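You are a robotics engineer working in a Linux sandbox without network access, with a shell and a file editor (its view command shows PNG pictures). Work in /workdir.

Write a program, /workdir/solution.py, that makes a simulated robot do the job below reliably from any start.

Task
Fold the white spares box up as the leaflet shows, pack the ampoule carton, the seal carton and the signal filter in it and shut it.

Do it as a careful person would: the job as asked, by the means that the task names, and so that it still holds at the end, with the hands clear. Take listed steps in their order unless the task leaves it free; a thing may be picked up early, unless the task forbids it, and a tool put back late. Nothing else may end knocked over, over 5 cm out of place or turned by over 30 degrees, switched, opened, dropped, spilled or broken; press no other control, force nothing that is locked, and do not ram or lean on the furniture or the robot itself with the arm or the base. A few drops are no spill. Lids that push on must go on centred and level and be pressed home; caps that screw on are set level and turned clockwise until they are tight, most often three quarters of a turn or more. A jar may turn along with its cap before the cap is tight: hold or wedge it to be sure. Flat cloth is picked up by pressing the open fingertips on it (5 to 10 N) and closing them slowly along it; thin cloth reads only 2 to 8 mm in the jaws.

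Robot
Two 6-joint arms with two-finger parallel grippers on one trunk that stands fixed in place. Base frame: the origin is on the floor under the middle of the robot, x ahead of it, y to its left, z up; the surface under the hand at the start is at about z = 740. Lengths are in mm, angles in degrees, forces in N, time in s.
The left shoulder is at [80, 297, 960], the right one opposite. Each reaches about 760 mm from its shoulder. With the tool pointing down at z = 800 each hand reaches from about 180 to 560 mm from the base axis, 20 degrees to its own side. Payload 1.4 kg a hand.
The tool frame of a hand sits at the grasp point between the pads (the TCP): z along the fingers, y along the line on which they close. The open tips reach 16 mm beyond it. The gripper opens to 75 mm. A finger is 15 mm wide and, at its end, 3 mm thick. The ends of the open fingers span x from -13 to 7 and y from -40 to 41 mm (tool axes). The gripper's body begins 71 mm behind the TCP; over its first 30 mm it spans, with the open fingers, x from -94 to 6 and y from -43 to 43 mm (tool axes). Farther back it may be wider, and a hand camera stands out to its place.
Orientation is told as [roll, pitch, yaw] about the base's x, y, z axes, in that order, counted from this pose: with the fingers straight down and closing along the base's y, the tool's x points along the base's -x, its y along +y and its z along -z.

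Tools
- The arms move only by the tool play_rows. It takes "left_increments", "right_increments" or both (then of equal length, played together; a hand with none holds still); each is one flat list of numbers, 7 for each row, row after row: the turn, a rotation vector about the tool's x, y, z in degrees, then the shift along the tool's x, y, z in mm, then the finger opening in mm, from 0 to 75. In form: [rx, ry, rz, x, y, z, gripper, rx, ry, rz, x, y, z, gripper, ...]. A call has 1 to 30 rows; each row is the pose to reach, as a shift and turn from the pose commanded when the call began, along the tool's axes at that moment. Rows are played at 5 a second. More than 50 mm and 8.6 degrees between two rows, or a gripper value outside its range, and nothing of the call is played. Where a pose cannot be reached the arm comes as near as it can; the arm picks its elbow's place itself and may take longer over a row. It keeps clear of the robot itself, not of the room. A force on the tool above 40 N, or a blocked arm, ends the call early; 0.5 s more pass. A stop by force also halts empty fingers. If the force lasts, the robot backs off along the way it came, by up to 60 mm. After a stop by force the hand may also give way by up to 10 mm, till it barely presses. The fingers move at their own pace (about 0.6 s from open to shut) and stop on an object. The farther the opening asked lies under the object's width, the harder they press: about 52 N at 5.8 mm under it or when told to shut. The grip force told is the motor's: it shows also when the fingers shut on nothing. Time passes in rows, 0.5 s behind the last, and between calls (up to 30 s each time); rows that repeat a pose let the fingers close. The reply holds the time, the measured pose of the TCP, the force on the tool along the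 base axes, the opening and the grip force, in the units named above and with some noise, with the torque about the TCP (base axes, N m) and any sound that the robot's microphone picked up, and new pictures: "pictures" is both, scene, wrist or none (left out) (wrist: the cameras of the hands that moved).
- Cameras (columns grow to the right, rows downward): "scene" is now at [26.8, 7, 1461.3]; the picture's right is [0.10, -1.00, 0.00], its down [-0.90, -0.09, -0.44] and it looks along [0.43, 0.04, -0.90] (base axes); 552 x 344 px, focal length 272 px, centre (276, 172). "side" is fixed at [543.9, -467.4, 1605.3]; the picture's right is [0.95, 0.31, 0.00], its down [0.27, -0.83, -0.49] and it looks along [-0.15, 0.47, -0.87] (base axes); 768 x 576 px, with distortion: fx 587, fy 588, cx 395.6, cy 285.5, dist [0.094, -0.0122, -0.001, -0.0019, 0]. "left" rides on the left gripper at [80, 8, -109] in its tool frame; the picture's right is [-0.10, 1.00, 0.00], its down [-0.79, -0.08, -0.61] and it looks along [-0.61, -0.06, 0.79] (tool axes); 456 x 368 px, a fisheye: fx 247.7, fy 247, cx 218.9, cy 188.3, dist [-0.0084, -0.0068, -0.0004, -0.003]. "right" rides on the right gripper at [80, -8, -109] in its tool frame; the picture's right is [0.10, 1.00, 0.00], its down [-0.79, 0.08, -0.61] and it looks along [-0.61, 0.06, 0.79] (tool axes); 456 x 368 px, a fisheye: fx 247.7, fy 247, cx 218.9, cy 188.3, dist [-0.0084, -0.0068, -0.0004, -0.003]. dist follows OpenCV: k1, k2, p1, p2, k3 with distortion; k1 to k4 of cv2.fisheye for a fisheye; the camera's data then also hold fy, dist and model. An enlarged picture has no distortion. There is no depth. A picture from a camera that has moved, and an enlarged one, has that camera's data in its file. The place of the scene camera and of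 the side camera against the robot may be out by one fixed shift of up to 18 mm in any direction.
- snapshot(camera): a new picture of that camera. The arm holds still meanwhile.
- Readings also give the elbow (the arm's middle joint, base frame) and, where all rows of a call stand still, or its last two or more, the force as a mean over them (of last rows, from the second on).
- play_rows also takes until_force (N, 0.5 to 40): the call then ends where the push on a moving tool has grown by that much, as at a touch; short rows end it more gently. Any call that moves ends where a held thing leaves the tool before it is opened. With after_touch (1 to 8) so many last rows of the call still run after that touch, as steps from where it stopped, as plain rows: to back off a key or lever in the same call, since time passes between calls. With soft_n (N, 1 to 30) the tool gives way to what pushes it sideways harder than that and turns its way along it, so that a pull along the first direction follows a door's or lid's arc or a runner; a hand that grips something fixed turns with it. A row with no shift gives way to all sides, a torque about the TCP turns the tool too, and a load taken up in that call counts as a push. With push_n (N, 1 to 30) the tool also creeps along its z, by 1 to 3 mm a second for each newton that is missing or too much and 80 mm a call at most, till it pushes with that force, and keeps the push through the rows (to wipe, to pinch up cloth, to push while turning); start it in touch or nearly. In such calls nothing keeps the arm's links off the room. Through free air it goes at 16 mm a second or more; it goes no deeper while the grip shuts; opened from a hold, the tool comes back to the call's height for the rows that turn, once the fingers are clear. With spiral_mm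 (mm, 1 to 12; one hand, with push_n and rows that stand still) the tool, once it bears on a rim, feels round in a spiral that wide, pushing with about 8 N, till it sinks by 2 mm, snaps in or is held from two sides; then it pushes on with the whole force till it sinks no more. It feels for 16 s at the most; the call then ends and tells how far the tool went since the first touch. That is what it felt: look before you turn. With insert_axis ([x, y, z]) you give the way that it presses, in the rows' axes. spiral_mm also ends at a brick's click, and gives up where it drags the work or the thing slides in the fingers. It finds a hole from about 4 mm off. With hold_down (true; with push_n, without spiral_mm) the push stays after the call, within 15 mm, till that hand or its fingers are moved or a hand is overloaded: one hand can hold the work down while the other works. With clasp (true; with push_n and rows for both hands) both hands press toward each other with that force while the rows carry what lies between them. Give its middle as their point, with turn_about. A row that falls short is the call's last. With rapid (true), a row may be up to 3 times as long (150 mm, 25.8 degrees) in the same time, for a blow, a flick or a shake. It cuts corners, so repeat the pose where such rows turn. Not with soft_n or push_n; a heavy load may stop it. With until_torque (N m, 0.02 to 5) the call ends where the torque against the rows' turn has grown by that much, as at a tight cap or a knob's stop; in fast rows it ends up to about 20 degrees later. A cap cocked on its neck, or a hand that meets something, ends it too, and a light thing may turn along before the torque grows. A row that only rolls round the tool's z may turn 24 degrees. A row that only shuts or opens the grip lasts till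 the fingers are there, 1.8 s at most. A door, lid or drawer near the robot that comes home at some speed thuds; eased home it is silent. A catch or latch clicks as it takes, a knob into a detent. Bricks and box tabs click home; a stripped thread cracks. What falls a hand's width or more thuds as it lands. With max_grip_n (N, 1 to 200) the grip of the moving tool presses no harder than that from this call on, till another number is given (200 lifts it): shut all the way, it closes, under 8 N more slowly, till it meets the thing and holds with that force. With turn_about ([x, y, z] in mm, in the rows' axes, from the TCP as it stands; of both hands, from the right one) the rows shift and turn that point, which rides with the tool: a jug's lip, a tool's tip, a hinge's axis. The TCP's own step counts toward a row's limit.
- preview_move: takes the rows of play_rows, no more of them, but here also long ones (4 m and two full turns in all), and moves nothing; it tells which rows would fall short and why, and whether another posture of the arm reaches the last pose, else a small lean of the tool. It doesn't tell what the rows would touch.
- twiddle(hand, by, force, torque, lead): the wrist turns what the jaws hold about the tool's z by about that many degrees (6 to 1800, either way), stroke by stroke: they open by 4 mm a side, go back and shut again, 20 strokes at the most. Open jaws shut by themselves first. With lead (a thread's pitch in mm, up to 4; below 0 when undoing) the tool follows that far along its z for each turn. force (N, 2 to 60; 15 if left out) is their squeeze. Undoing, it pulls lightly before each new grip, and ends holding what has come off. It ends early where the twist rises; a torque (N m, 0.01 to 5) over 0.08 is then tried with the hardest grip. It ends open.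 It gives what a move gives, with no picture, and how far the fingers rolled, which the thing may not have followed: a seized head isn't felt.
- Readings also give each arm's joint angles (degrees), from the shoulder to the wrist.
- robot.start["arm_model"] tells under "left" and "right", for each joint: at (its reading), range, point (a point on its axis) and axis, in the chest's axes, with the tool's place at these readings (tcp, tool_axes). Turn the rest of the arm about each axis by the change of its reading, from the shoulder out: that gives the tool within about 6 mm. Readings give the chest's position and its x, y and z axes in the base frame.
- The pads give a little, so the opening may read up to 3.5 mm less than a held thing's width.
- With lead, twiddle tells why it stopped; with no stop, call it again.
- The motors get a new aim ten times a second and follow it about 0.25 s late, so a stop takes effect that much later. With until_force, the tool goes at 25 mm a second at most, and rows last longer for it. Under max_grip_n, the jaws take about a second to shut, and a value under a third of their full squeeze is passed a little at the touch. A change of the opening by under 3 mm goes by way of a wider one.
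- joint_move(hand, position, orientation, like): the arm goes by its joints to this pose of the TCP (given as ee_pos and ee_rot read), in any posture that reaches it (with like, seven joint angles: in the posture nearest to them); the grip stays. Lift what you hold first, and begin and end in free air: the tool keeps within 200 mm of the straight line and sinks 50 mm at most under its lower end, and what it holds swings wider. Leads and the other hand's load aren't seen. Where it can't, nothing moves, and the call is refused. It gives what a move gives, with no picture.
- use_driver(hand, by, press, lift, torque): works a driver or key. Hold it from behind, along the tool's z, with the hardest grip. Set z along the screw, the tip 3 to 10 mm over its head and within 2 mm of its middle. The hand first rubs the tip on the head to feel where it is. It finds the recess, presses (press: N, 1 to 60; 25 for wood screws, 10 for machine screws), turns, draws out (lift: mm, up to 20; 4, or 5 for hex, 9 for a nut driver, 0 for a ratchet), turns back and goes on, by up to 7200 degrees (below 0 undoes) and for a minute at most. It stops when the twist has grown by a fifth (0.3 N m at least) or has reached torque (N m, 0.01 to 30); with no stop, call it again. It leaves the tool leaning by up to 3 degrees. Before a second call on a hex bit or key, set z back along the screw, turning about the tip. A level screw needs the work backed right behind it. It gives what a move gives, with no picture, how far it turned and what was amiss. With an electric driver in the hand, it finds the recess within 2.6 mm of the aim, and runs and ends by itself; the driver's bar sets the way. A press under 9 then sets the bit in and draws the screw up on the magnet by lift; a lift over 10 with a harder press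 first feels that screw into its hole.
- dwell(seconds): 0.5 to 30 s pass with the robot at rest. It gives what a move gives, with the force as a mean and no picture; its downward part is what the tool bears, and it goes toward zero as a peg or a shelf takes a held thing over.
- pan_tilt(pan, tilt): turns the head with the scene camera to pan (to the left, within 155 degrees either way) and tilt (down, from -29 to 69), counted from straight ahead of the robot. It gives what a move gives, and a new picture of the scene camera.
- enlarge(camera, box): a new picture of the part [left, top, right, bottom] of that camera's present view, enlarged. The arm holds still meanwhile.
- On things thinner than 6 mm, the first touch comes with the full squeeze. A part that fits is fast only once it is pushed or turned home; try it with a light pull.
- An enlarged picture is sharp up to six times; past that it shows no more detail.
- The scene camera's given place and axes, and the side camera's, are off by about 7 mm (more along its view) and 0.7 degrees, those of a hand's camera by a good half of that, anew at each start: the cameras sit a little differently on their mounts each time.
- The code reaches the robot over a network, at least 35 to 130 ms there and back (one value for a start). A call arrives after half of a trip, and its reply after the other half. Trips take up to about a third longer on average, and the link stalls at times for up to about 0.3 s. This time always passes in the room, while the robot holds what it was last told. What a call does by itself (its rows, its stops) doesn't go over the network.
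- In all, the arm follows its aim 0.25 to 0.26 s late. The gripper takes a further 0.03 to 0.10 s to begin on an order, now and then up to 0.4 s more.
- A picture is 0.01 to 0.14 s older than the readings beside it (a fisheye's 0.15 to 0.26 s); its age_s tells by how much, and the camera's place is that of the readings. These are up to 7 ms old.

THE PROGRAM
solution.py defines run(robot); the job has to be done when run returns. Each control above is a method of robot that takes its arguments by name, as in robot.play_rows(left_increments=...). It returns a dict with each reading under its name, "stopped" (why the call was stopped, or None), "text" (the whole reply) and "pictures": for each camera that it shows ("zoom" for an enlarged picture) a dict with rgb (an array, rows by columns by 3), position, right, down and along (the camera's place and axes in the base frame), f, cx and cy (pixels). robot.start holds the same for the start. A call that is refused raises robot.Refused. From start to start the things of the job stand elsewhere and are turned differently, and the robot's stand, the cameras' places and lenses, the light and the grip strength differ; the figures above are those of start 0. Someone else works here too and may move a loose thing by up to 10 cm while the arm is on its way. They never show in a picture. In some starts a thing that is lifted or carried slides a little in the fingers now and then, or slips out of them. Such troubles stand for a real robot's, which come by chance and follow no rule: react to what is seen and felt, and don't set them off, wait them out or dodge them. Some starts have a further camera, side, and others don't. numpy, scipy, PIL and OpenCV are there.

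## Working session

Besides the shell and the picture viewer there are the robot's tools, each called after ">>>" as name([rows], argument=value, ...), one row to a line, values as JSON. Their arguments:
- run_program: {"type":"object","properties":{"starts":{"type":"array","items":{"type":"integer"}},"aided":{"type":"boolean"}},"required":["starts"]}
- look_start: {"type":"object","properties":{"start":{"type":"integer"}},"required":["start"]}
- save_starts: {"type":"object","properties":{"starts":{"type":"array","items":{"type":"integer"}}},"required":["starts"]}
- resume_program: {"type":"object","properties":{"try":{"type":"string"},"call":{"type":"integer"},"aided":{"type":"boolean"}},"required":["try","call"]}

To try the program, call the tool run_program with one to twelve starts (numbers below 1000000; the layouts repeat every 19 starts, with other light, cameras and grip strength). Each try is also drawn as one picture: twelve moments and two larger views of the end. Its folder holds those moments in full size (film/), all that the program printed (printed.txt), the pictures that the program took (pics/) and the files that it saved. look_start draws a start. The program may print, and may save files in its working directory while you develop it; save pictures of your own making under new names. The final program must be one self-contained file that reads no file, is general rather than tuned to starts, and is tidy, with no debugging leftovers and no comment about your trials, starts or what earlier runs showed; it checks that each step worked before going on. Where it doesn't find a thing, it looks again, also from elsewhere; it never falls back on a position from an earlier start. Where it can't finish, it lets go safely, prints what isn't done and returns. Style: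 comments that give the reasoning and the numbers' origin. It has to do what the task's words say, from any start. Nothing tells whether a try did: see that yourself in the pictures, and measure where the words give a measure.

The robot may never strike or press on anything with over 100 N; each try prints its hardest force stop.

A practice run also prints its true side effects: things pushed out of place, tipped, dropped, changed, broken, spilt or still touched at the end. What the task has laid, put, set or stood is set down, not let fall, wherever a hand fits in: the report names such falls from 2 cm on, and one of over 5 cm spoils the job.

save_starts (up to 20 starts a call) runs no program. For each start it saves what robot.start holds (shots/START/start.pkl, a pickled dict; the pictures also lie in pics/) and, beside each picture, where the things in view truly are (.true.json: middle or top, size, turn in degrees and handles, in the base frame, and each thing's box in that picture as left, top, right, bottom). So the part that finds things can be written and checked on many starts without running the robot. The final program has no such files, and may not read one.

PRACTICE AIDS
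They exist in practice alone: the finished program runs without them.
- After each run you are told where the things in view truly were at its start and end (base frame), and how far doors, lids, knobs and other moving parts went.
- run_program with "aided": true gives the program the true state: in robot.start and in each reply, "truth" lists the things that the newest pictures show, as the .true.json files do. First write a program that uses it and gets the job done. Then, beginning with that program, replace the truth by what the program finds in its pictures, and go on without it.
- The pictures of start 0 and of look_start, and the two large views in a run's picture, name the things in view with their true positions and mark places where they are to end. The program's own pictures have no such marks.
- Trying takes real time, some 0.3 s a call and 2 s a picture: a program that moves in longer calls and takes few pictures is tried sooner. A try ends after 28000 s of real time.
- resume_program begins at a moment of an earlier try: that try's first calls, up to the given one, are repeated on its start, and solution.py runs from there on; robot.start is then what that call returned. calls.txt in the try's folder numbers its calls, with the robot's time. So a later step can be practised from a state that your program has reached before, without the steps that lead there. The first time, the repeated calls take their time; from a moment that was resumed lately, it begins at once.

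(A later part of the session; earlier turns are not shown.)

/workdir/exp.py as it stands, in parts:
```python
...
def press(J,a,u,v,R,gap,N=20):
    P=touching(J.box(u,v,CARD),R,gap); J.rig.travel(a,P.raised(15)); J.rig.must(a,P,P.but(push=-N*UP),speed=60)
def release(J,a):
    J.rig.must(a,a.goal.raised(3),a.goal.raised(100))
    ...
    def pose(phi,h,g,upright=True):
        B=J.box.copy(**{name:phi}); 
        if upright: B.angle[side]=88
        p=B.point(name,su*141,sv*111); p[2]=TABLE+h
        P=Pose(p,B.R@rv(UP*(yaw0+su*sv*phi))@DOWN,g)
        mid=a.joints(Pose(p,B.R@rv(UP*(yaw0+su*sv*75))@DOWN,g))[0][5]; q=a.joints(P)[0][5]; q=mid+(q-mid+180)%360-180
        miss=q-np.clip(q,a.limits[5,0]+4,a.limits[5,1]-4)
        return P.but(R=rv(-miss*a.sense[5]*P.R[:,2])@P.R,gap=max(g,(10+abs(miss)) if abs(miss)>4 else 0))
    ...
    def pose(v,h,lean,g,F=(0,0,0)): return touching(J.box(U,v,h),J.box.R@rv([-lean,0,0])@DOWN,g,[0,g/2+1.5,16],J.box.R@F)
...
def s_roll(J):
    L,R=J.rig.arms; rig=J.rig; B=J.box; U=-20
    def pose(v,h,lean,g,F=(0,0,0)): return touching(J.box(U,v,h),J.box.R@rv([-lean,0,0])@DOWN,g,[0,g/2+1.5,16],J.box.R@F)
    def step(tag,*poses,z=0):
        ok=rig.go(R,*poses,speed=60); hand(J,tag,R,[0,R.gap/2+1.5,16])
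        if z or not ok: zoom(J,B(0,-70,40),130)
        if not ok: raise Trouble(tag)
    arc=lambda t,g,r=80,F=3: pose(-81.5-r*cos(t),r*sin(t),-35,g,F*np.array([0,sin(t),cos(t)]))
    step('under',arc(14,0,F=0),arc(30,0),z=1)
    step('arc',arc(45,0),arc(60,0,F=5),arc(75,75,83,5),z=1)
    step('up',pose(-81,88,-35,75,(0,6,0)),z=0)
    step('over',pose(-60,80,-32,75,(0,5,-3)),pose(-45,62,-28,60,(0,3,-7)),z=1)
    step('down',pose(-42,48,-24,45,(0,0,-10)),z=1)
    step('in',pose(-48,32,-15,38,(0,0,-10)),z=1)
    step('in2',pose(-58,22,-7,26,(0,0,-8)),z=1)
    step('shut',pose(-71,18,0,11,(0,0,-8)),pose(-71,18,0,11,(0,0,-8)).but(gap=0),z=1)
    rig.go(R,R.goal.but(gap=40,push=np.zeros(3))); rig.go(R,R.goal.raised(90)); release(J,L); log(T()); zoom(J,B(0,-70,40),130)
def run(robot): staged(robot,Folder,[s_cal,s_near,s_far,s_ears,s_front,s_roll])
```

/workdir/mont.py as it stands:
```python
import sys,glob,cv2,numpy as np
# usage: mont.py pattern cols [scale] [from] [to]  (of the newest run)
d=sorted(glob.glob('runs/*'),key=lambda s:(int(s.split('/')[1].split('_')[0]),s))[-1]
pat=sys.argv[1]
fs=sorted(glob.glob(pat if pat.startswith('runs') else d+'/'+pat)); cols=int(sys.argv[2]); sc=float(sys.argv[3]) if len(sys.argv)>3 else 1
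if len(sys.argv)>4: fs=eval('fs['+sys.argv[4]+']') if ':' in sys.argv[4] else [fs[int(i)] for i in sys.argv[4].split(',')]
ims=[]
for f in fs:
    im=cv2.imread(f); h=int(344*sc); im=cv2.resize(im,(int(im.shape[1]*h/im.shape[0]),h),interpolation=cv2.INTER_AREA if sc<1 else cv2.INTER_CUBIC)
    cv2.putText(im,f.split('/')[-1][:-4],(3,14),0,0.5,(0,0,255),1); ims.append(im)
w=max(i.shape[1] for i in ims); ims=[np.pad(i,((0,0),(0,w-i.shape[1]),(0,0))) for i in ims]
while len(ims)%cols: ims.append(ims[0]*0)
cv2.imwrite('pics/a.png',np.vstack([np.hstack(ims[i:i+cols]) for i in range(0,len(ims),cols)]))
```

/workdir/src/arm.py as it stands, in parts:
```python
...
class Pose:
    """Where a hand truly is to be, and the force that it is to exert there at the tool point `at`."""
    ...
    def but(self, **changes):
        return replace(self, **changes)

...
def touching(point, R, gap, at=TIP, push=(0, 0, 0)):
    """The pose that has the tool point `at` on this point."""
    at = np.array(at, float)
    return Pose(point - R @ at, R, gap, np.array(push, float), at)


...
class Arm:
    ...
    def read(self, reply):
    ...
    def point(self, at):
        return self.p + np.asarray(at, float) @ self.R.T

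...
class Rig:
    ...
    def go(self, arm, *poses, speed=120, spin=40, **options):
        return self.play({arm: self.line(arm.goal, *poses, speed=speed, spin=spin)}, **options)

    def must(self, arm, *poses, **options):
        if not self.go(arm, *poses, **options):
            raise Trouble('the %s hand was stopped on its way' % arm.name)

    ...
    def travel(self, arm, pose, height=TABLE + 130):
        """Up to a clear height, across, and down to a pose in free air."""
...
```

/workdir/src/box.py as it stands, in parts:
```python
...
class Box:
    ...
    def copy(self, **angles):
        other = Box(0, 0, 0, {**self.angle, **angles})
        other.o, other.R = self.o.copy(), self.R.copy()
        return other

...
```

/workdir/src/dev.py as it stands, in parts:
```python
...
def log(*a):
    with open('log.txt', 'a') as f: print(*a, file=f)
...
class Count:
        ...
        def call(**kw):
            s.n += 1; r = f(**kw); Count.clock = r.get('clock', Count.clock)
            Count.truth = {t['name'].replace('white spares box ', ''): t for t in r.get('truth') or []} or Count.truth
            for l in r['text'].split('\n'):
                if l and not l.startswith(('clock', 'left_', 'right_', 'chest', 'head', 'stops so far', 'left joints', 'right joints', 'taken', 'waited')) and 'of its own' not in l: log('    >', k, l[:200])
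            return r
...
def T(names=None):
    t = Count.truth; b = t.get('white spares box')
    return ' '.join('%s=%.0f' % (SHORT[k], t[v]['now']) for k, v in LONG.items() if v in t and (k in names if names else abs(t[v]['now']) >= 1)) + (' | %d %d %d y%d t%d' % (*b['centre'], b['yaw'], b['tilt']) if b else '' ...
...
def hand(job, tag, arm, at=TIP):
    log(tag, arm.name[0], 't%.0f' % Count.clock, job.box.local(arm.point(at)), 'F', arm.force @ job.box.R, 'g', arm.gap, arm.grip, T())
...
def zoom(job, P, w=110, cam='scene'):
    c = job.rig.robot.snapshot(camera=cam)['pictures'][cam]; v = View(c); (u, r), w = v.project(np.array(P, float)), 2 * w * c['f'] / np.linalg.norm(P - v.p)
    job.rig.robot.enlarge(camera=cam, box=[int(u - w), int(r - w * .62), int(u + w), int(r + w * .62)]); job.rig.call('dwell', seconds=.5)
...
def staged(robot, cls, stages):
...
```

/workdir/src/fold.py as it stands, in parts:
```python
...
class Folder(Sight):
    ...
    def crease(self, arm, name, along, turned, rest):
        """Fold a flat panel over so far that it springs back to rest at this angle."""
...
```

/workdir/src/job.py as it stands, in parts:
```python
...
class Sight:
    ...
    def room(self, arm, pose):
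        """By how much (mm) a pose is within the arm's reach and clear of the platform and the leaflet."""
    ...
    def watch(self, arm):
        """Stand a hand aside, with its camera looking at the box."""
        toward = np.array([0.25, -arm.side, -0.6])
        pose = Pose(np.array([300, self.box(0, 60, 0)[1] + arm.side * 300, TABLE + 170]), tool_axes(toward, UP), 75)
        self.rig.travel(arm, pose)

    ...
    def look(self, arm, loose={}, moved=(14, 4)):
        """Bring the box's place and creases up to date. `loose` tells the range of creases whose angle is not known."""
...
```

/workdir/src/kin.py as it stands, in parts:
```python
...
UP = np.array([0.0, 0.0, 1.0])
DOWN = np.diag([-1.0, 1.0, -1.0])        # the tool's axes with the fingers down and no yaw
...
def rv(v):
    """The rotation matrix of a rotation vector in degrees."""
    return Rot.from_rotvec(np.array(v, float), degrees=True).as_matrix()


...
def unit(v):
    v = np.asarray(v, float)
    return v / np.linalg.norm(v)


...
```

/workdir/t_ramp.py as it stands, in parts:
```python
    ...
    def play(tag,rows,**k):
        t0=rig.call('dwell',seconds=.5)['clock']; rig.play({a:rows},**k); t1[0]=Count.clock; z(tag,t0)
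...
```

View /workdir/pics/a.png

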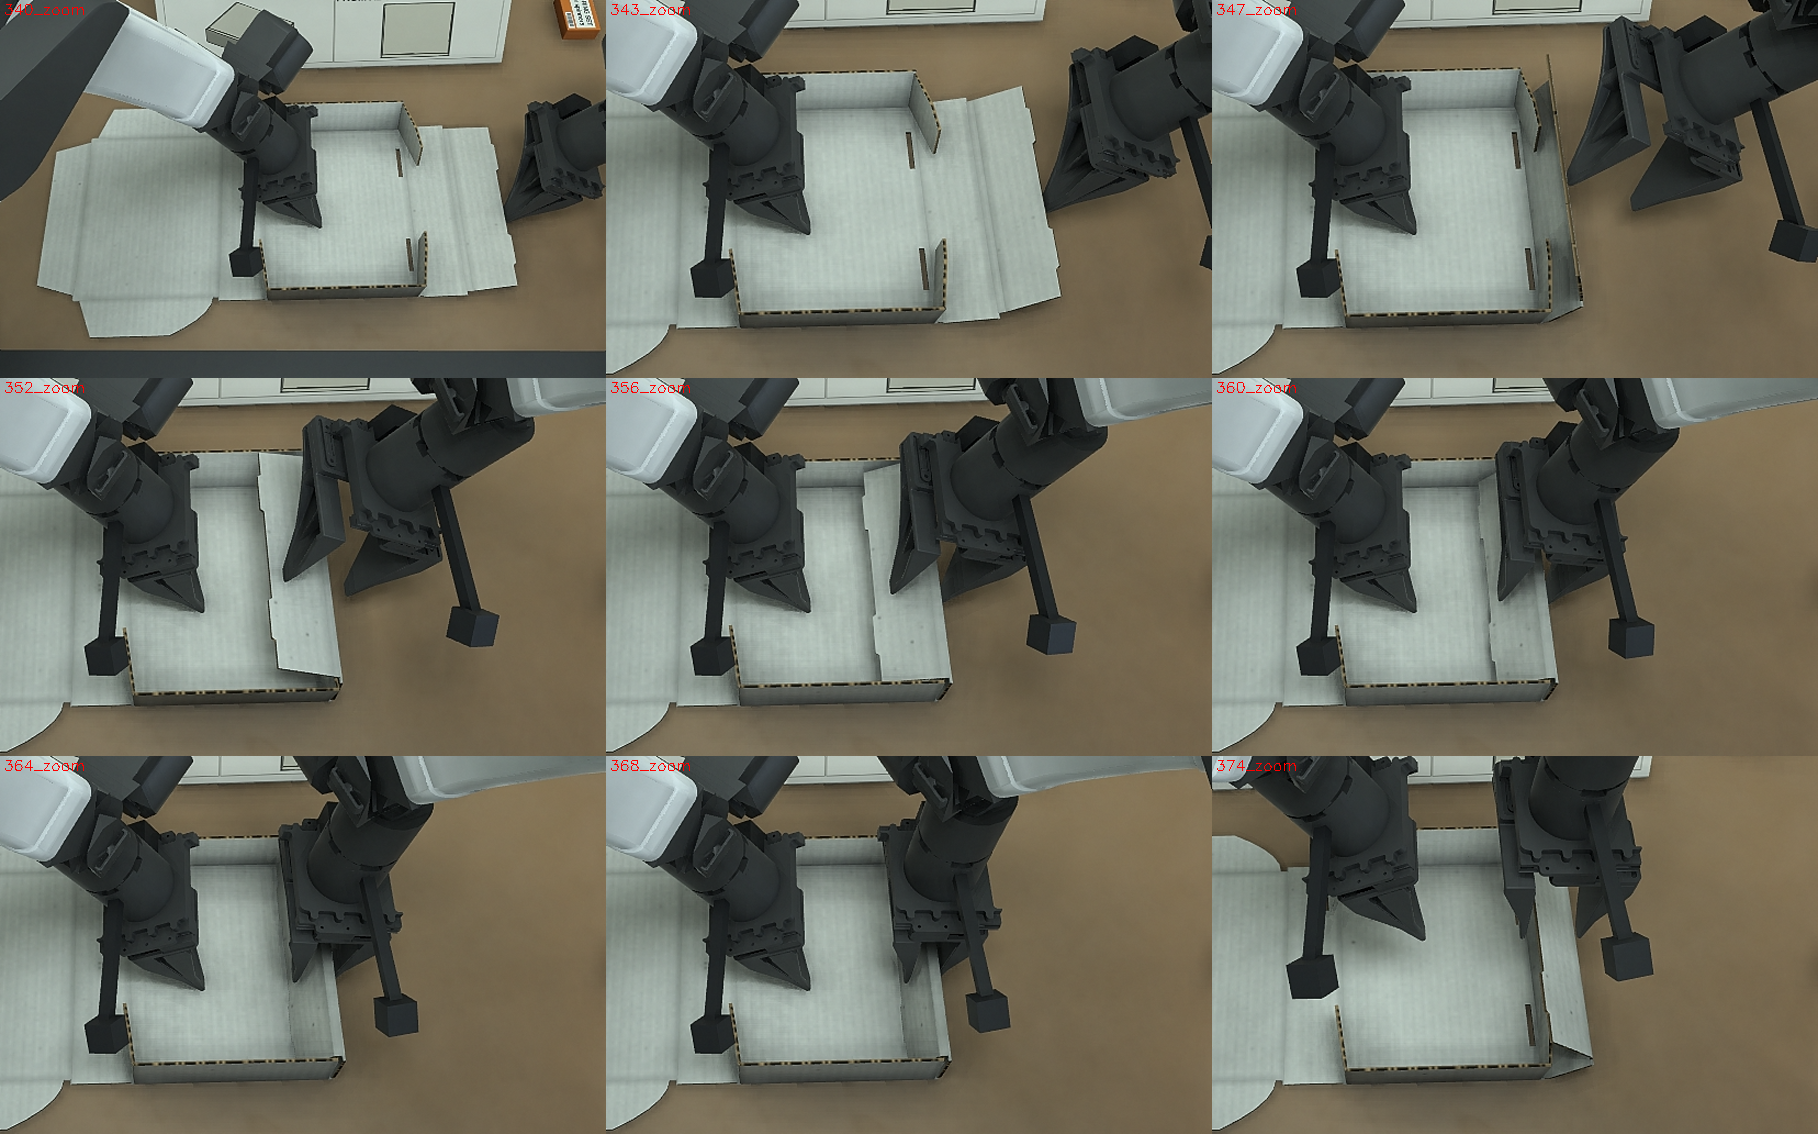

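```bash
cd /workdir
python3 - <<'E'
s=open('exp.py').read()
a=s.index("    step('under'"); b=s.index("def run(")
s=s[:a]+'''    step('under',arc(14,0,F=0),arc(30,0),arc(45,0),arc(60,0,F=3),arc(75,75,80,3),pose(-81,85,-35,75,(0,4,0)),pose(-62,76,-32,75,(0,3,-3)),pose(-48,60,-28,60,(0,1,-5)),
         pose(-44,44,-24,45,(0,0,-6)),pose(-48,28,-12,38,(0,0,-6)),pose(-55,18,0,28,(0,0,-4)))
    rig.go(R,pose(-62,16,4,20,(0,0,-2)).but(gap=0),max_grip_n=20); hand(J,'shut',R,[0,R.gap/2+1.5,16])
    zoom(J,J.box(-60,-62,10),35); zoom(J,J.box(55,-62,10),35); zoom(J,J.box(-60,-62,15),35,'left')
    for l in (-4,-12,-20):
        rig.go(R,pose(-62,17,l,20,(0,0,0)).but(gap=0)); hand(J,'roll %d'%l,R,[0,R.gap/2+1.5,16])
    rig.go(R,pose(-68,17,-5,14,(0,0,0)).but(gap=0),max_grip_n=200); hand(J,'full',R,[0,R.gap/2+1.5,16])
    zoom(J,J.box(-60,-62,10),35); zoom(J,J.box(55,-62,10),35); zoom(J,J.box(-60,-62,15),35,'left')
    rig.go(R,R.goal.but(gap=40,push=np.zeros(3))); log(T())
'''+s[b:]
open('exp.py','w').write(s)
E
./mk 41:s_roll
```

```text
try runs/041_start16 call 296
```

>>> resume_program(try="runs/041_start16", call=296, aided=true)

```text
start 16: the program ran to its end; ended at 472 s after 25 calls; force stops 0; side effects: kit is still touched; kit inner is still touched; picture: runs/042_start16/film.png
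truly, at the start (base frame, mm): white spares box middle [379.0, -60.0, 741.0], turned -2.0 degrees; ampoule carton middle [331.0, -437.0, 750.0], turned -107.0 degrees; white spares box inside top [379.0, -58.0, 743.0], turned -2.0 degrees; seal carton middle [614.0, -366.0, 750.0], turned -179.0 degrees; signal filter middle [469.0, 313.0, 750.0], turned 12.0 degrees; white spares box inner wall middle [374.0, -219.0, 741.0], turned to -0.0 degrees (shut 90.0, open 0.0); white spares box wall top middle [374.0, -193.0, 741.0], turned to -0.0 degrees (shut 90.0, open 0.0); white spares box lid flap middle [389.0, 243.0, 741.0], turned to 0.0 degrees (shut 90.0, open 0.0); white spares box left front ear middle [250.0, -163.0, 741.0], turned to -0.0 degrees (shut 90.0, open 0.0); white spares box front wall middle [375.0, -165.0, 741.0], turned to -0.0 degrees (shut 90.0, open 0.0); white spares box left side middle [253.0, -55.0, 741.0], turned to 0.0 degrees (shut 90.0, open 0.0); white spares box right front ear middle [501.0, -171.0, 741.0], turned to -0.0 degrees (shut 90.0, open 0.0); white spares box lid middle [386.0, 147.0, 741.0], turned to 0.0 degrees (shut 90.0, open 0.0); white spares box left lid wing middle [271.0, 154.0, 741.0], turned to 0.0 degrees (shut 90.0, open 0.0); white spares box right side middle [505.0, -64.0, 741.0], turned to 0.0 degrees (shut 90.0, open 0.0); white spares box right lid wing middle [502.0, 146.0, 741.0], turned to 0.0 degrees (shut 90.0, open 0.0)
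truly, at the end (base frame, mm): white spares box middle [345.0, -50.0, 741.0], turned 2.0 degrees; ampoule carton middle [331.0, -437.0, 750.0], turned -107.0 degrees; white spares box inside top [345.0, -48.0, 743.0], turned 2.0 degrees; seal carton middle [614.0, -366.0, 750.0], turned -179.0 degrees; signal filter middle [469.0, 313.0, 750.0], turned 12.0 degrees; white spares box inner wall middle [347.0, -123.0, 768.0], turned to 104.6 degrees (shut 90.0, open 0.0); white spares box front wall middle [348.0, -132.0, 766.0], turned to 89.4 degrees (shut 90.0, open 0.0); white spares box wall top middle [348.0, -129.0, 791.0], turned to 70.2 degrees (shut 90.0, open 0.0); white spares box left front ear middle [275.0, -130.0, 766.0], turned to 89.6 degrees (shut 90.0, open 0.0); white spares box left back ear middle [268.0, 30.0, 766.0], turned to 82.6 degrees (shut 90.0, open 0.0); white spares box back wall middle [343.0, 56.0, 741.0], turned to 0.1 degrees (shut 90.0, open 0.0); white spares box left side middle [243.0, -53.0, 766.0], turned to 88.7 degrees (shut 90.0, open 0.0); white spares box right front ear middle [420.0, -126.0, 766.0], turned to 89.6 degrees (shut 90.0, open 0.0); white spares box right back ear middle [419.0, 38.0, 766.0], turned to 74.2 degrees (shut 90.0, open 0.0); white spares box right side middle [448.0, -47.0, 766.0], turned to 88.5 degrees (shut 90.0, open 0.0); white spares box lid middle [340.0, 156.0, 742.0], turned to -0.1 degrees (shut 90.0, open 0.0)
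truly, parts that move: white spares box inner wall turns from 90 (shut) to 0 (open) degrees: -0 at the start, -0 to 104.6 on the way, 104.6 at the end; white spares box wall top turns from 90 (shut) to 0 (open) degrees: -0 at the start, -0.2 to 88.7 on the way, 70.2 at the end; white spares box lid flap turns from 90 (shut) to 0 (open) degrees: 0 at the start, 0 to 0.1 on the way, 0.1 at the end; white spares box left front ear turns from 90 (shut) to 0 (open) degrees: -0 at the start, -11.3 to 153.8 on the way, 89.6 at the end; white spares box front wall turns from 90 (shut) to 0 (open) degrees: -0 at the start, -5 to 90.5 on the way, 89.4 at the end; white spares box left side turns from 90 (shut) to 0 (open) degrees: 0 at the start, 0 to 90.3 on the way, 88.7 at the end; white spares box right front ear turns from 90 (shut) to 0 (open) degrees: -0 at the start, -0.6 to 140.6 on the way, 89.6 at the end; white spares box lid turns from 90 (shut) to 0 (open) degrees: 0 at the start, -0.1 to 1.1 on the way, -0.1 at the end
```

```bash
cd /workdir && ./lg | cut -c1-230 | sed 's/be-=83 be+=74//'; python3 mont.py 'pics/*zoom.png' 3 1.0 '-6:'
```

```text
under r t457 [-20.5 -52.5  22.4] F [-2.  -0.4  4.4] g 28.1 1.3 s-=89 s+=89 fe-=90 fe+=90  fw=88 top=89 iw=60 | 345 -50 741 y2 t0
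shut r t458 [-18.6 -58.5  20.3] F [1.1 0.8 5.8] g 20.5 17.0 s-=89 s+=89 fe-=90 fe+=90  fw=90 top=89 iw=72 | 345 -50 741 y2 t0
roll -4 r t463 [-18.3 -63.6  21.7] F [ 0.7 -0.3  0.5] g 15.9 16.3 s-=89 s+=89 fe-=90 fe+=90  fw=89 top=80 iw=86 | 345 -50 741 y2 t0
roll -12 r t465 [-19.1 -65.   22.2] F [0.5 0.6 3. ] g 14.6 16.3 s-=89 s+=89 fe-=90 fe+=90  fw=89 top=76 iw=93 | 345 -50 741 y2 t0
roll -20 r t466 [-17.5 -62.6  23.7] F [4.8 3.9 6.1] g 17.5 31.2 s-=89 s+=89 fe-=90 fe+=90  fw=89 top=75 iw=92 | 345 -50 741 y2 t0
full r t467 [-20.3 -67.4  22. ] F [-1.1 -2.1  2.8] g 11.4 56.2 s-=89 s+=88 fe-=90 fe+=90  fw=89 top=72 iw=102 | 345 -50 741 y2 t0
s-=89 s+=88 fe-=90 fe+=90  fw=89 top=70 iw=105 | 345 -50 741 y2 t0
MARK end 321 471.7
```

View /workdir/pics/a.png

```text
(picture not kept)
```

```bash
cd /workdir
cat > t_a.py <<'E'
def s_x(J):
    L,R=J.rig.arms; rig=J.rig; U=-20
    def pose(h,lean,g,F=(0,0,0)): return Pose(J.box(U,-78,h+16),J.box.R@rv([-lean,0,0])@DOWN,g,J.box.R@F)
    for k in range(2):
        rig.go(R,pose(9,0,26)); rig.play({R:[pose(9,0,0)]*3}); hand(J,'pinch',R)
        rig.go(R,pose(9,0,20)); hand(J,'open',R)
    rig.go(R,pose(65,0,26),pose(65,0,0)); 
    for N in (5,12,22):
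        rig.go(R,pose(52,0,0,(0,0,-N)),speed=40); hand(J,'press',R)
    rig.go(R,pose(80,0,0)); hand(J,'off',R); release(J,L); log(T())
    zoom(J,J.box(0,-62,10),80)
def run(robot): staged(robot,Folder,[s_x])
E
./mk exp.py t_a.py 42:end:s_x
```

```text
try runs/042_start16 call 321
```

>>> resume_program(try="runs/042_start16", call=321, aided=true)

```text
start 16: the program ran to its end; ended at 489 s after 15 calls; force stops 0; side effects: none; picture: runs/043_start16/film.png
truly, at the start (base frame, mm): white spares box middle [379.0, -60.0, 741.0], turned -2.0 degrees; ampoule carton middle [331.0, -437.0, 750.0], turned -107.0 degrees; white spares box inside top [379.0, -58.0, 743.0], turned -2.0 degrees; seal carton middle [614.0, -366.0, 750.0], turned -179.0 degrees; signal filter middle [469.0, 313.0, 750.0], turned 12.0 degrees; white spares box inner wall middle [374.0, -219.0, 741.0], turned to -0.0 degrees (shut 90.0, open 0.0); white spares box wall top middle [374.0, -193.0, 741.0], turned to -0.0 degrees (shut 90.0, open 0.0); white spares box lid flap middle [389.0, 243.0, 741.0], turned to 0.0 degrees (shut 90.0, open 0.0); white spares box left front ear middle [250.0, -163.0, 741.0], turned to -0.0 degrees (shut 90.0, open 0.0); white spares box front wall middle [375.0, -165.0, 741.0], turned to -0.0 degrees (shut 90.0, open 0.0); white spares box left side middle [253.0, -55.0, 741.0], turned to 0.0 degrees (shut 90.0, open 0.0); white spares box right front ear middle [501.0, -171.0, 741.0], turned to -0.0 degrees (shut 90.0, open 0.0); white spares box lid middle [386.0, 147.0, 741.0], turned to 0.0 degrees (shut 90.0, open 0.0); white spares box left lid wing middle [271.0, 154.0, 741.0], turned to 0.0 degrees (shut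 90.0, open 0.0); white spares box right side middle [505.0, -64.0, 741.0], turned to 0.0 degrees (shut 90.0, open 0.0); white spares box right lid wing middle [502.0, 146.0, 741.0], turned to 0.0 degrees (shut 90.0, open 0.0)
truly, at the end (base frame, mm): white spares box middle [346.0, -50.0, 741.0], turned 2.0 degrees; ampoule carton middle [331.0, -437.0, 750.0], turned -107.0 degrees; white spares box inside top [346.0, -48.0, 743.0], turned 2.0 degrees; seal carton middle [614.0, -366.0, 750.0], turned -179.0 degrees; signal filter middle [469.0, 313.0, 750.0], turned 12.0 degrees; white spares box inner wall middle [348.0, -139.0, 793.0], turned to 62.7 degrees (shut 90.0, open 0.0); white spares box wall top middle [349.0, -162.0, 782.0], turned to 47.0 degrees (shut 90.0, open 0.0); white spares box front wall middle [348.0, -147.0, 760.0], turned to 50.3 degrees (shut 90.0, open 0.0); white spares box left front ear middle [273.0, -133.0, 768.0], turned to 83.3 degrees (shut 90.0, open 0.0); white spares box right front ear middle [424.0, -131.0, 769.0], turned to 80.4 degrees (shut 90.0, open 0.0); white spares box left back ear middle [267.0, 30.0, 768.0], turned to 82.6 degrees (shut 90.0, open 0.0); white spares box left side middle [242.0, -53.0, 766.0], turned to 85.3 degrees (shut 90.0, open 0.0); white spares box back wall middle [343.0, 56.0, 742.0], turned to 0.1 degrees (shut 90.0, open 0.0); white spares box right back ear middle [423.0, 38.0, 769.0], turned to 74.1 degrees (shut 90.0, open 0.0); white spares box right side middle [451.0, -47.0, 765.0], turned to 81.6 degrees (shut 90.0, open 0.0); white spares box lid middle [340.0, 156.0, 742.0], turned to -0.1 degrees (shut 90.0, open 0.0)
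truly, parts that move: white spares box inner wall turns from 90 (shut) to 0 (open) degrees: -0 at the start, -0 to 110.2 on the way, 62.7 at the end; white spares box wall top turns from 90 (shut) to 0 (open) degrees: -0 at the start, -0 to 88.7 on the way, 47 at the end; white spares box lid flap turns from 90 (shut) to 0 (open) degrees: 0 at the start, 0 to 0 on the way, 0 at the end; white spares box left front ear turns from 90 (shut) to 0 (open) degrees: -0 at the start, -0 to 90 on the way, 83.3 at the end; white spares box front wall turns from 90 (shut) to 0 (open) degrees: -0 at the start, -0 to 90.5 on the way, 50.3 at the end; white spares box left side turns from 90 (shut) to 0 (open) degrees: 0 at the start, 0 to 90.7 on the way, 85.3 at the end; white spares box right front ear turns from 90 (shut) to 0 (open) degrees: -0 at the start, -0 to 90 on the way, 80.4 at the end; white spares box lid turns from 90 (shut) to 0 (open) degrees: 0 at the start, -0.2 to 0 on the way, -0.1 at the end
```

```bash
cd /workdir && ./lg | cut -c1-230 | sed 's/be-=83 be+=74//'
```

```text
pinch r t474 [-18.6 -76.3   9.9] F [0.5 0.7 0.4] g 8.6 57.7 s-=88 s+=88 fe-=90 fe+=90  fw=90 top=70 iw=110 | 345 -50 741 y2 t0
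open r t476 [-19.5 -77.2  10.3] F [-0.8  0.  -0.6] g 20.3 0.1 s-=88 s+=88 fe-=90 fe+=90  fw=90 top=70 iw=109 | 345 -50 741 y2 t0
pinch r t478 [-17.6 -76.5  10.5] F [ 1.4 -0.   0.3] g 8.2 58.2 s-=88 s+=88 fe-=90 fe+=90  fw=90 top=70 iw=110 | 346 -50 741 y2 t0
open r t480 [-18.6 -74.1  10.7] F [-0.3  1.2  1.2] g 20.6 0.9 s-=88 s+=88 fe-=90 fe+=90  fw=89 top=68 iw=101 | 346 -50 741 y2 t0
press r t483 [-20.3 -76.5  59.5] F [1.4 0.6 7.6] g 0.1 39.0 s-=85 s+=82 fe-=84 fe+=81  fw=51 top=47 iw=63 | 346 -50 741 y2 t0
press r t484 [-19.9 -76.1  57.9] F [ 1.9  1.4 13.9] g 0.1 39.5 s-=85 s+=84 fe-=83 fe+=83  fw=51 top=47 iw=66 | 346 -50 741 y2 t0
press r t484 [-19.4 -76.5  52.8] F [ 2.   0.3 22.1] g 0.1 39.1 s-=91 s+=90 fe-=88 fe+=88  fw=51 top=50 iw=73 | 346 -50 741 y2 t0
off r t486 [-18.2 -75.2  77.9] F [ 5.3  2.5 -1.3] g 0.1 39.7 s-=85 s+=82 fe-=83 fe+=80  fw=50 top=47 iw=63 | 346 -50 741 y2 t0
s-=85 s+=82 fe-=83 fe+=80  fw=50 top=47 iw=63 | 346 -50 741 y2 t0
MARK end 336 489.0
```

```bash
cd /workdir
python3 - <<'E'
s=open('exp.py').read()
a=s.index("    step('under'"); b=s.index("def run(")
s=s[:a]+'''    step('under',arc(14,0,F=0),arc(30,0),arc(45,0),arc(60,0,F=3),arc(75,75,80,3),pose(-81,85,-35,75,(0,4,0)),pose(-62,76,-32,75,(0,3,-3)),pose(-48,60,-28,60,(0,1,-5)),
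         pose(-44,44,-24,45,(0,0,-6)),pose(-48,28,-8,38,(0,0,-5)),pose(-53,14,10,32,(0,0,-3)))
    def P(lean,w,g,N=2): return touching(J.box(U,-83+w/2,30),J.box.R@rv([-lean,0,0])@DOWN,g,[0,0,-2],(0,0,-N))
    def do(tag,*poses,**k): rig.go(R,*poses,spin=15,**k); hand(J,tag,R,[0,R.gap/2+1.5,16])
    do('shut',P(10,20,0),P(10,20,0),max_grip_n=25)
    do('lift',P(2,14,0)); do('lift',P(-4,10,0),P(-4,10,0))
    do('full',P(0,10,0),P(0,10,0),max_grip_n=200)
    for k in range(2):
        if R.gap>9.6: do('chew',P(0,10,R.gap+4),P(5,10,R.gap+4),P(5,10,0),P(5,10,0),P(5,10,0),P(-2,10,0),P(-2,10,0))
    for l in (5,10,15,20): do('sink %d'%l,P(l,10,0,12))
    do('open',P(0,10,22),P(0,10,22),P(0,10,22))
    def Q(h,g,N=0): return Pose(J.box(U,-76,h+16),J.box.R@DOWN,g,-N*UP)
    do('up',Q(62,22),Q(62,0))
    for N in (5,15,28): rig.go(R,Q(52,0,N),speed=40); hand(J,'press',R)
    rig.go(R,Q(80,0)); hand(J,'off',R)
'''+s[b:]
open('exp.py','w').write(s)
E
./mk 41:s_roll
```

```text
try runs/041_start16 call 296
```

>>> resume_program(try="runs/041_start16", call=296, aided=true)

```text
start 16: the program ran to its end; ended at 475 s after 15 calls; force stops 0; side effects: kit is still touched; picture: runs/044_start16/film.png
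truly, at the start (base frame, mm): white spares box middle [379.0, -60.0, 741.0], turned -2.0 degrees; ampoule carton middle [331.0, -437.0, 750.0], turned -107.0 degrees; white spares box inside top [379.0, -58.0, 743.0], turned -2.0 degrees; seal carton middle [614.0, -366.0, 750.0], turned -179.0 degrees; signal filter middle [469.0, 313.0, 750.0], turned 12.0 degrees; white spares box inner wall middle [374.0, -219.0, 741.0], turned to -0.0 degrees (shut 90.0, open 0.0); white spares box wall top middle [374.0, -193.0, 741.0], turned to -0.0 degrees (shut 90.0, open 0.0); white spares box lid flap middle [389.0, 243.0, 741.0], turned to 0.0 degrees (shut 90.0, open 0.0); white spares box left front ear middle [250.0, -163.0, 741.0], turned to -0.0 degrees (shut 90.0, open 0.0); white spares box front wall middle [375.0, -165.0, 741.0], turned to -0.0 degrees (shut 90.0, open 0.0); white spares box left side middle [253.0, -55.0, 741.0], turned to 0.0 degrees (shut 90.0, open 0.0); white spares box right front ear middle [501.0, -171.0, 741.0], turned to -0.0 degrees (shut 90.0, open 0.0); white spares box lid middle [386.0, 147.0, 741.0], turned to 0.0 degrees (shut 90.0, open 0.0); white spares box left lid wing middle [271.0, 154.0, 741.0], turned to 0.0 degrees (shut 90.0, open 0.0); white spares box right side middle [505.0, -64.0, 741.0], turned to 0.0 degrees (shut 90.0, open 0.0); white spares box right lid wing middle [502.0, 146.0, 741.0], turned to 0.0 degrees (shut 90.0, open 0.0)
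truly, at the end (base frame, mm): white spares box middle [345.0, -50.0, 741.0], turned 2.0 degrees; ampoule carton middle [331.0, -437.0, 750.0], turned -107.0 degrees; white spares box inside top [345.0, -48.0, 743.0], turned 2.0 degrees; seal carton middle [614.0, -366.0, 750.0], turned -179.0 degrees; signal filter middle [469.0, 313.0, 750.0], turned 12.0 degrees; white spares box wall top middle [348.0, -128.0, 790.0], turned to 81.5 degrees (shut 90.0, open 0.0); white spares box inner wall middle [347.0, -124.0, 767.0], turned to 97.5 degrees (shut 90.0, open 0.0); white spares box front wall middle [348.0, -131.0, 766.0], turned to 89.5 degrees (shut 90.0, open 0.0); white spares box left back ear middle [268.0, 30.0, 766.0], turned to 82.6 degrees (shut 90.0, open 0.0); white spares box back wall middle [343.0, 56.0, 741.0], turned to 0.1 degrees (shut 90.0, open 0.0); white spares box left front ear middle [275.0, -130.0, 766.0], turned to 89.6 degrees (shut 90.0, open 0.0); white spares box left side middle [244.0, -52.0, 766.0], turned to 88.9 degrees (shut 90.0, open 0.0); white spares box right back ear middle [419.0, 38.0, 766.0], turned to 74.2 degrees (shut 90.0, open 0.0); white spares box right front ear middle [420.0, -126.0, 766.0], turned to 89.6 degrees (shut 90.0, open 0.0); white spares box right side middle [447.0, -47.0, 766.0], turned to 88.9 degrees (shut 90.0, open 0.0); white spares box lid middle [340.0, 156.0, 742.0], turned to -0.1 degrees (shut 90.0, open 0.0)
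truly, parts that move: white spares box inner wall turns from 90 (shut) to 0 (open) degrees: -0 at the start, -0 to 109.5 on the way, 97.5 at the end; white spares box wall top turns from 90 (shut) to 0 (open) degrees: -0 at the start, -0 to 95.5 on the way, 81.5 at the end; white spares box lid flap turns from 90 (shut) to 0 (open) degrees: 0 at the start, 0 to 0 on the way, 0 at the end; white spares box left front ear turns from 90 (shut) to 0 (open) degrees: -0 at the start, -0 to 90.7 on the way, 89.6 at the end; white spares box front wall turns from 90 (shut) to 0 (open) degrees: -0 at the start, -0 to 90.6 on the way, 89.5 at the end; white spares box left side turns from 90 (shut) to 0 (open) degrees: 0 at the start, 0 to 90.1 on the way, 88.9 at the end; white spares box right front ear turns from 90 (shut) to 0 (open) degrees: -0 at the start, -0 to 90.5 on the way, 89.6 at the end; white spares box lid turns from 90 (shut) to 0 (open) degrees: 0 at the start, -0.1 to 0 on the way, -0.1 at the end
```

```bash
cd /workdir && ./lg | cut -c1-230 | sed 's/be-=83 be+=74//'
```

```text
under r t458 [-20.7 -51.4  17.1] F [-1.3 -0.7  3.3] g 32.6 1.9 s-=90 s+=90 fe-=90 fe+=90  fw=89 top=96 iw=56 | 345 -50 741 y2 t0
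shut r t459 [-22.5 -57.5  17.9] F [-3.4 -4.2  5.6] g 25.4 21.2 s-=90 s+=90 fe-=91 fe+=90  fw=90 top=93 iw=64 | 345 -50 741 y2 t0
lift r t460 [-17.4 -60.3  21. ] F [1.9 2.1 6.1] g 18.9 20.5 s-=89 s+=89 fe-=90 fe+=90  fw=89 top=86 iw=77 | 345 -50 741 y2 t0
lift r t461 [-20.3 -64.7  21.2] F [-1.3  0.   5.6] g 15.0 20.8 s-=89 s+=89 fe-=90 fe+=90  fw=89 top=78 iw=90 | 345 -50 741 y2 t0
full r t462 [-22.2 -70.8  21. ] F [-0.2 -0.5 11.9] g 8.7 57.3 s-=88 s+=88 fe-=90 fe+=90  fw=90 top=71 iw=110 | 345 -50 741 y2 t0
sink 5 r t464 [-22.8 -71.4  20.9] F [-5.7 -6.4 17.3] g 8.8 58.0 s-=88 s+=88 fe-=90 fe+=90  fw=90 top=74 iw=106 | 345 -50 741 y2 t0
sink 10 r t465 [-21.7 -70.7  20.4] F [-4.2 -7.8 16.6] g 10.2 57.9 s-=89 s+=89 fe-=90 fe+=90  fw=91 top=78 iw=102 | 345 -50 741 y2 t0
    > play_rows heard: click, click
sink 15 r t466 [-22.4 -70.2  19.5] F [-4.3 -8.2 16.4] g 12.4 58.4 s-=89 s+=89 fe-=90 fe+=90  fw=91 top=81 iw=100 | 345 -50 741 y2 t0
sink 20 r t467 [-23.2 -71.2  18.4] F [ -5.2 -10.   15.8] g 14.8 58.3 s-=89 s+=89 fe-=90 fe+=90  fw=91 top=82 iw=98 | 345 -50 741 y2 t0
    > play_rows the right forearm leant on something, up to 6 N
open r t469 [-21.2 -67.4   6.1] F [1.4 1.  0.3] g 22.0 0.1 s-=89 s+=89 fe-=90 fe+=90  fw=90 top=82 iw=98 | 345 -50 741 y2 t0
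up r t471 [-19.5 -75.6  59.4] F [ 0.1  0.1 -0.2] g 0.0 44.6 s-=89 s+=89 fe-=90 fe+=90  fw=90 top=82 iw=98 | 345 -50 741 y2 t0
press r t472 [-20.3 -76.9  52.2] F [-0.4 -0.1  4.2] g 0.0 44.5 s-=89 s+=89 fe-=90 fe+=90  fw=90 top=82 iw=98 | 345 -50 741 y2 t0
press r t473 [-19.4 -77.9  53.2] F [ 1.   0.4 16. ] g 0.0 44.9 s-=89 s+=89 fe-=90 fe+=90  fw=90 top=82 iw=98 | 345 -50 741 y2 t0
press r t474 [-22.9 -79.7  53.4] F [-0.7 -0.6 29. ] g 0.0 44.1 s-=89 s+=89 fe-=90 fe+=90  fw=90 top=82 iw=98 | 345 -50 741 y2 t0
off r t475 [-23.4 -76.7  74. ] F [-1.  -0.7 -2.1] g 0.0 44.1 s-=89 s+=89 fe-=90 fe+=90  fw=90 top=82 iw=98 | 345 -50 741 y2 t0
MARK end 311 474.7
```

```bash
cd /workdir && cp exp.py old/exp_044.py
cat > t_a.py <<'E'
def s_w1(J):
    L,R=J.rig.arms; release(J,L); J.watch(R)
    J.box.angle.update(front=89.5,top=82,inner=98); J.box.angle.update({k:89 for k in ('side-','side+','front ear-','front ear+')})
    J.crease(L,'wing-',15,1,90)
def s_w2(J): J.crease(J.rig.arms[0],'wing+',-15,-1,90)
def s_fl(J): J.crease(J.rig.arms[0],'flap',0,-1,60)
def s_back(J):
    L,R=J.rig.arms; rig=J.rig
    press(J,R,0,10,J.box.R@rv([25,0,0])@DOWN,0); B=J.box; f=B.angle['flap']
    def pose(b,l,g,pull=0,ff=f):
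        C=B.copy(back=b,lid=l,flap=ff); p=C.point('flap',0,282.7+30); d=unit(C.point('lid',0,282.7)-B(0,81.5,0))
        return Pose(p,B.R@rv([b+l+ff-90,0,0])@DOWN,g,pull*d,np.zeros(3))
    P=pose(0,0,30); rig.travel(L,P.but(p=P.p-45*P.R[:,2])); rig.must(L,P,P.but(gap=0)); hand(J,'grip',L)
    log([round(J.room(L,pose(b,0,0,0,ff))) for b,ff in ((0,f),(45,f),(90,f-20),(100,f-20))])
    for b in (30,60,80,92):
        rig.must(L,*[pose(x,0,0,7,f-x/5) for x in (b-15,b)],spin=30); hand(J,'swing %d'%b,L)
    rig.must(L,pose(92,15,0,7,f-20)); hand(J,'more',L); zoom(J,B(0,80,80),200)
    rig.call('dwell',seconds=15)
    rig.must(L,pose(75,10,0,3,f-10),pose(55,10,0,0)); P=L.goal; rig.must(L,P.but(gap=40),P.but(gap=40,p=P.p-50*P.R[:,2])); hand(J,'off',L)
    release(J,R); J.watch(L); J.look(R,{'back':(30,80),'lid':(0,40)})
def run(robot): staged(robot,Folder,[s_w1,s_w2,s_fl,s_back])
E
./mk exp.py t_a.py 44:end:s_w1
```

```text
try runs/044_start16 call 311
```

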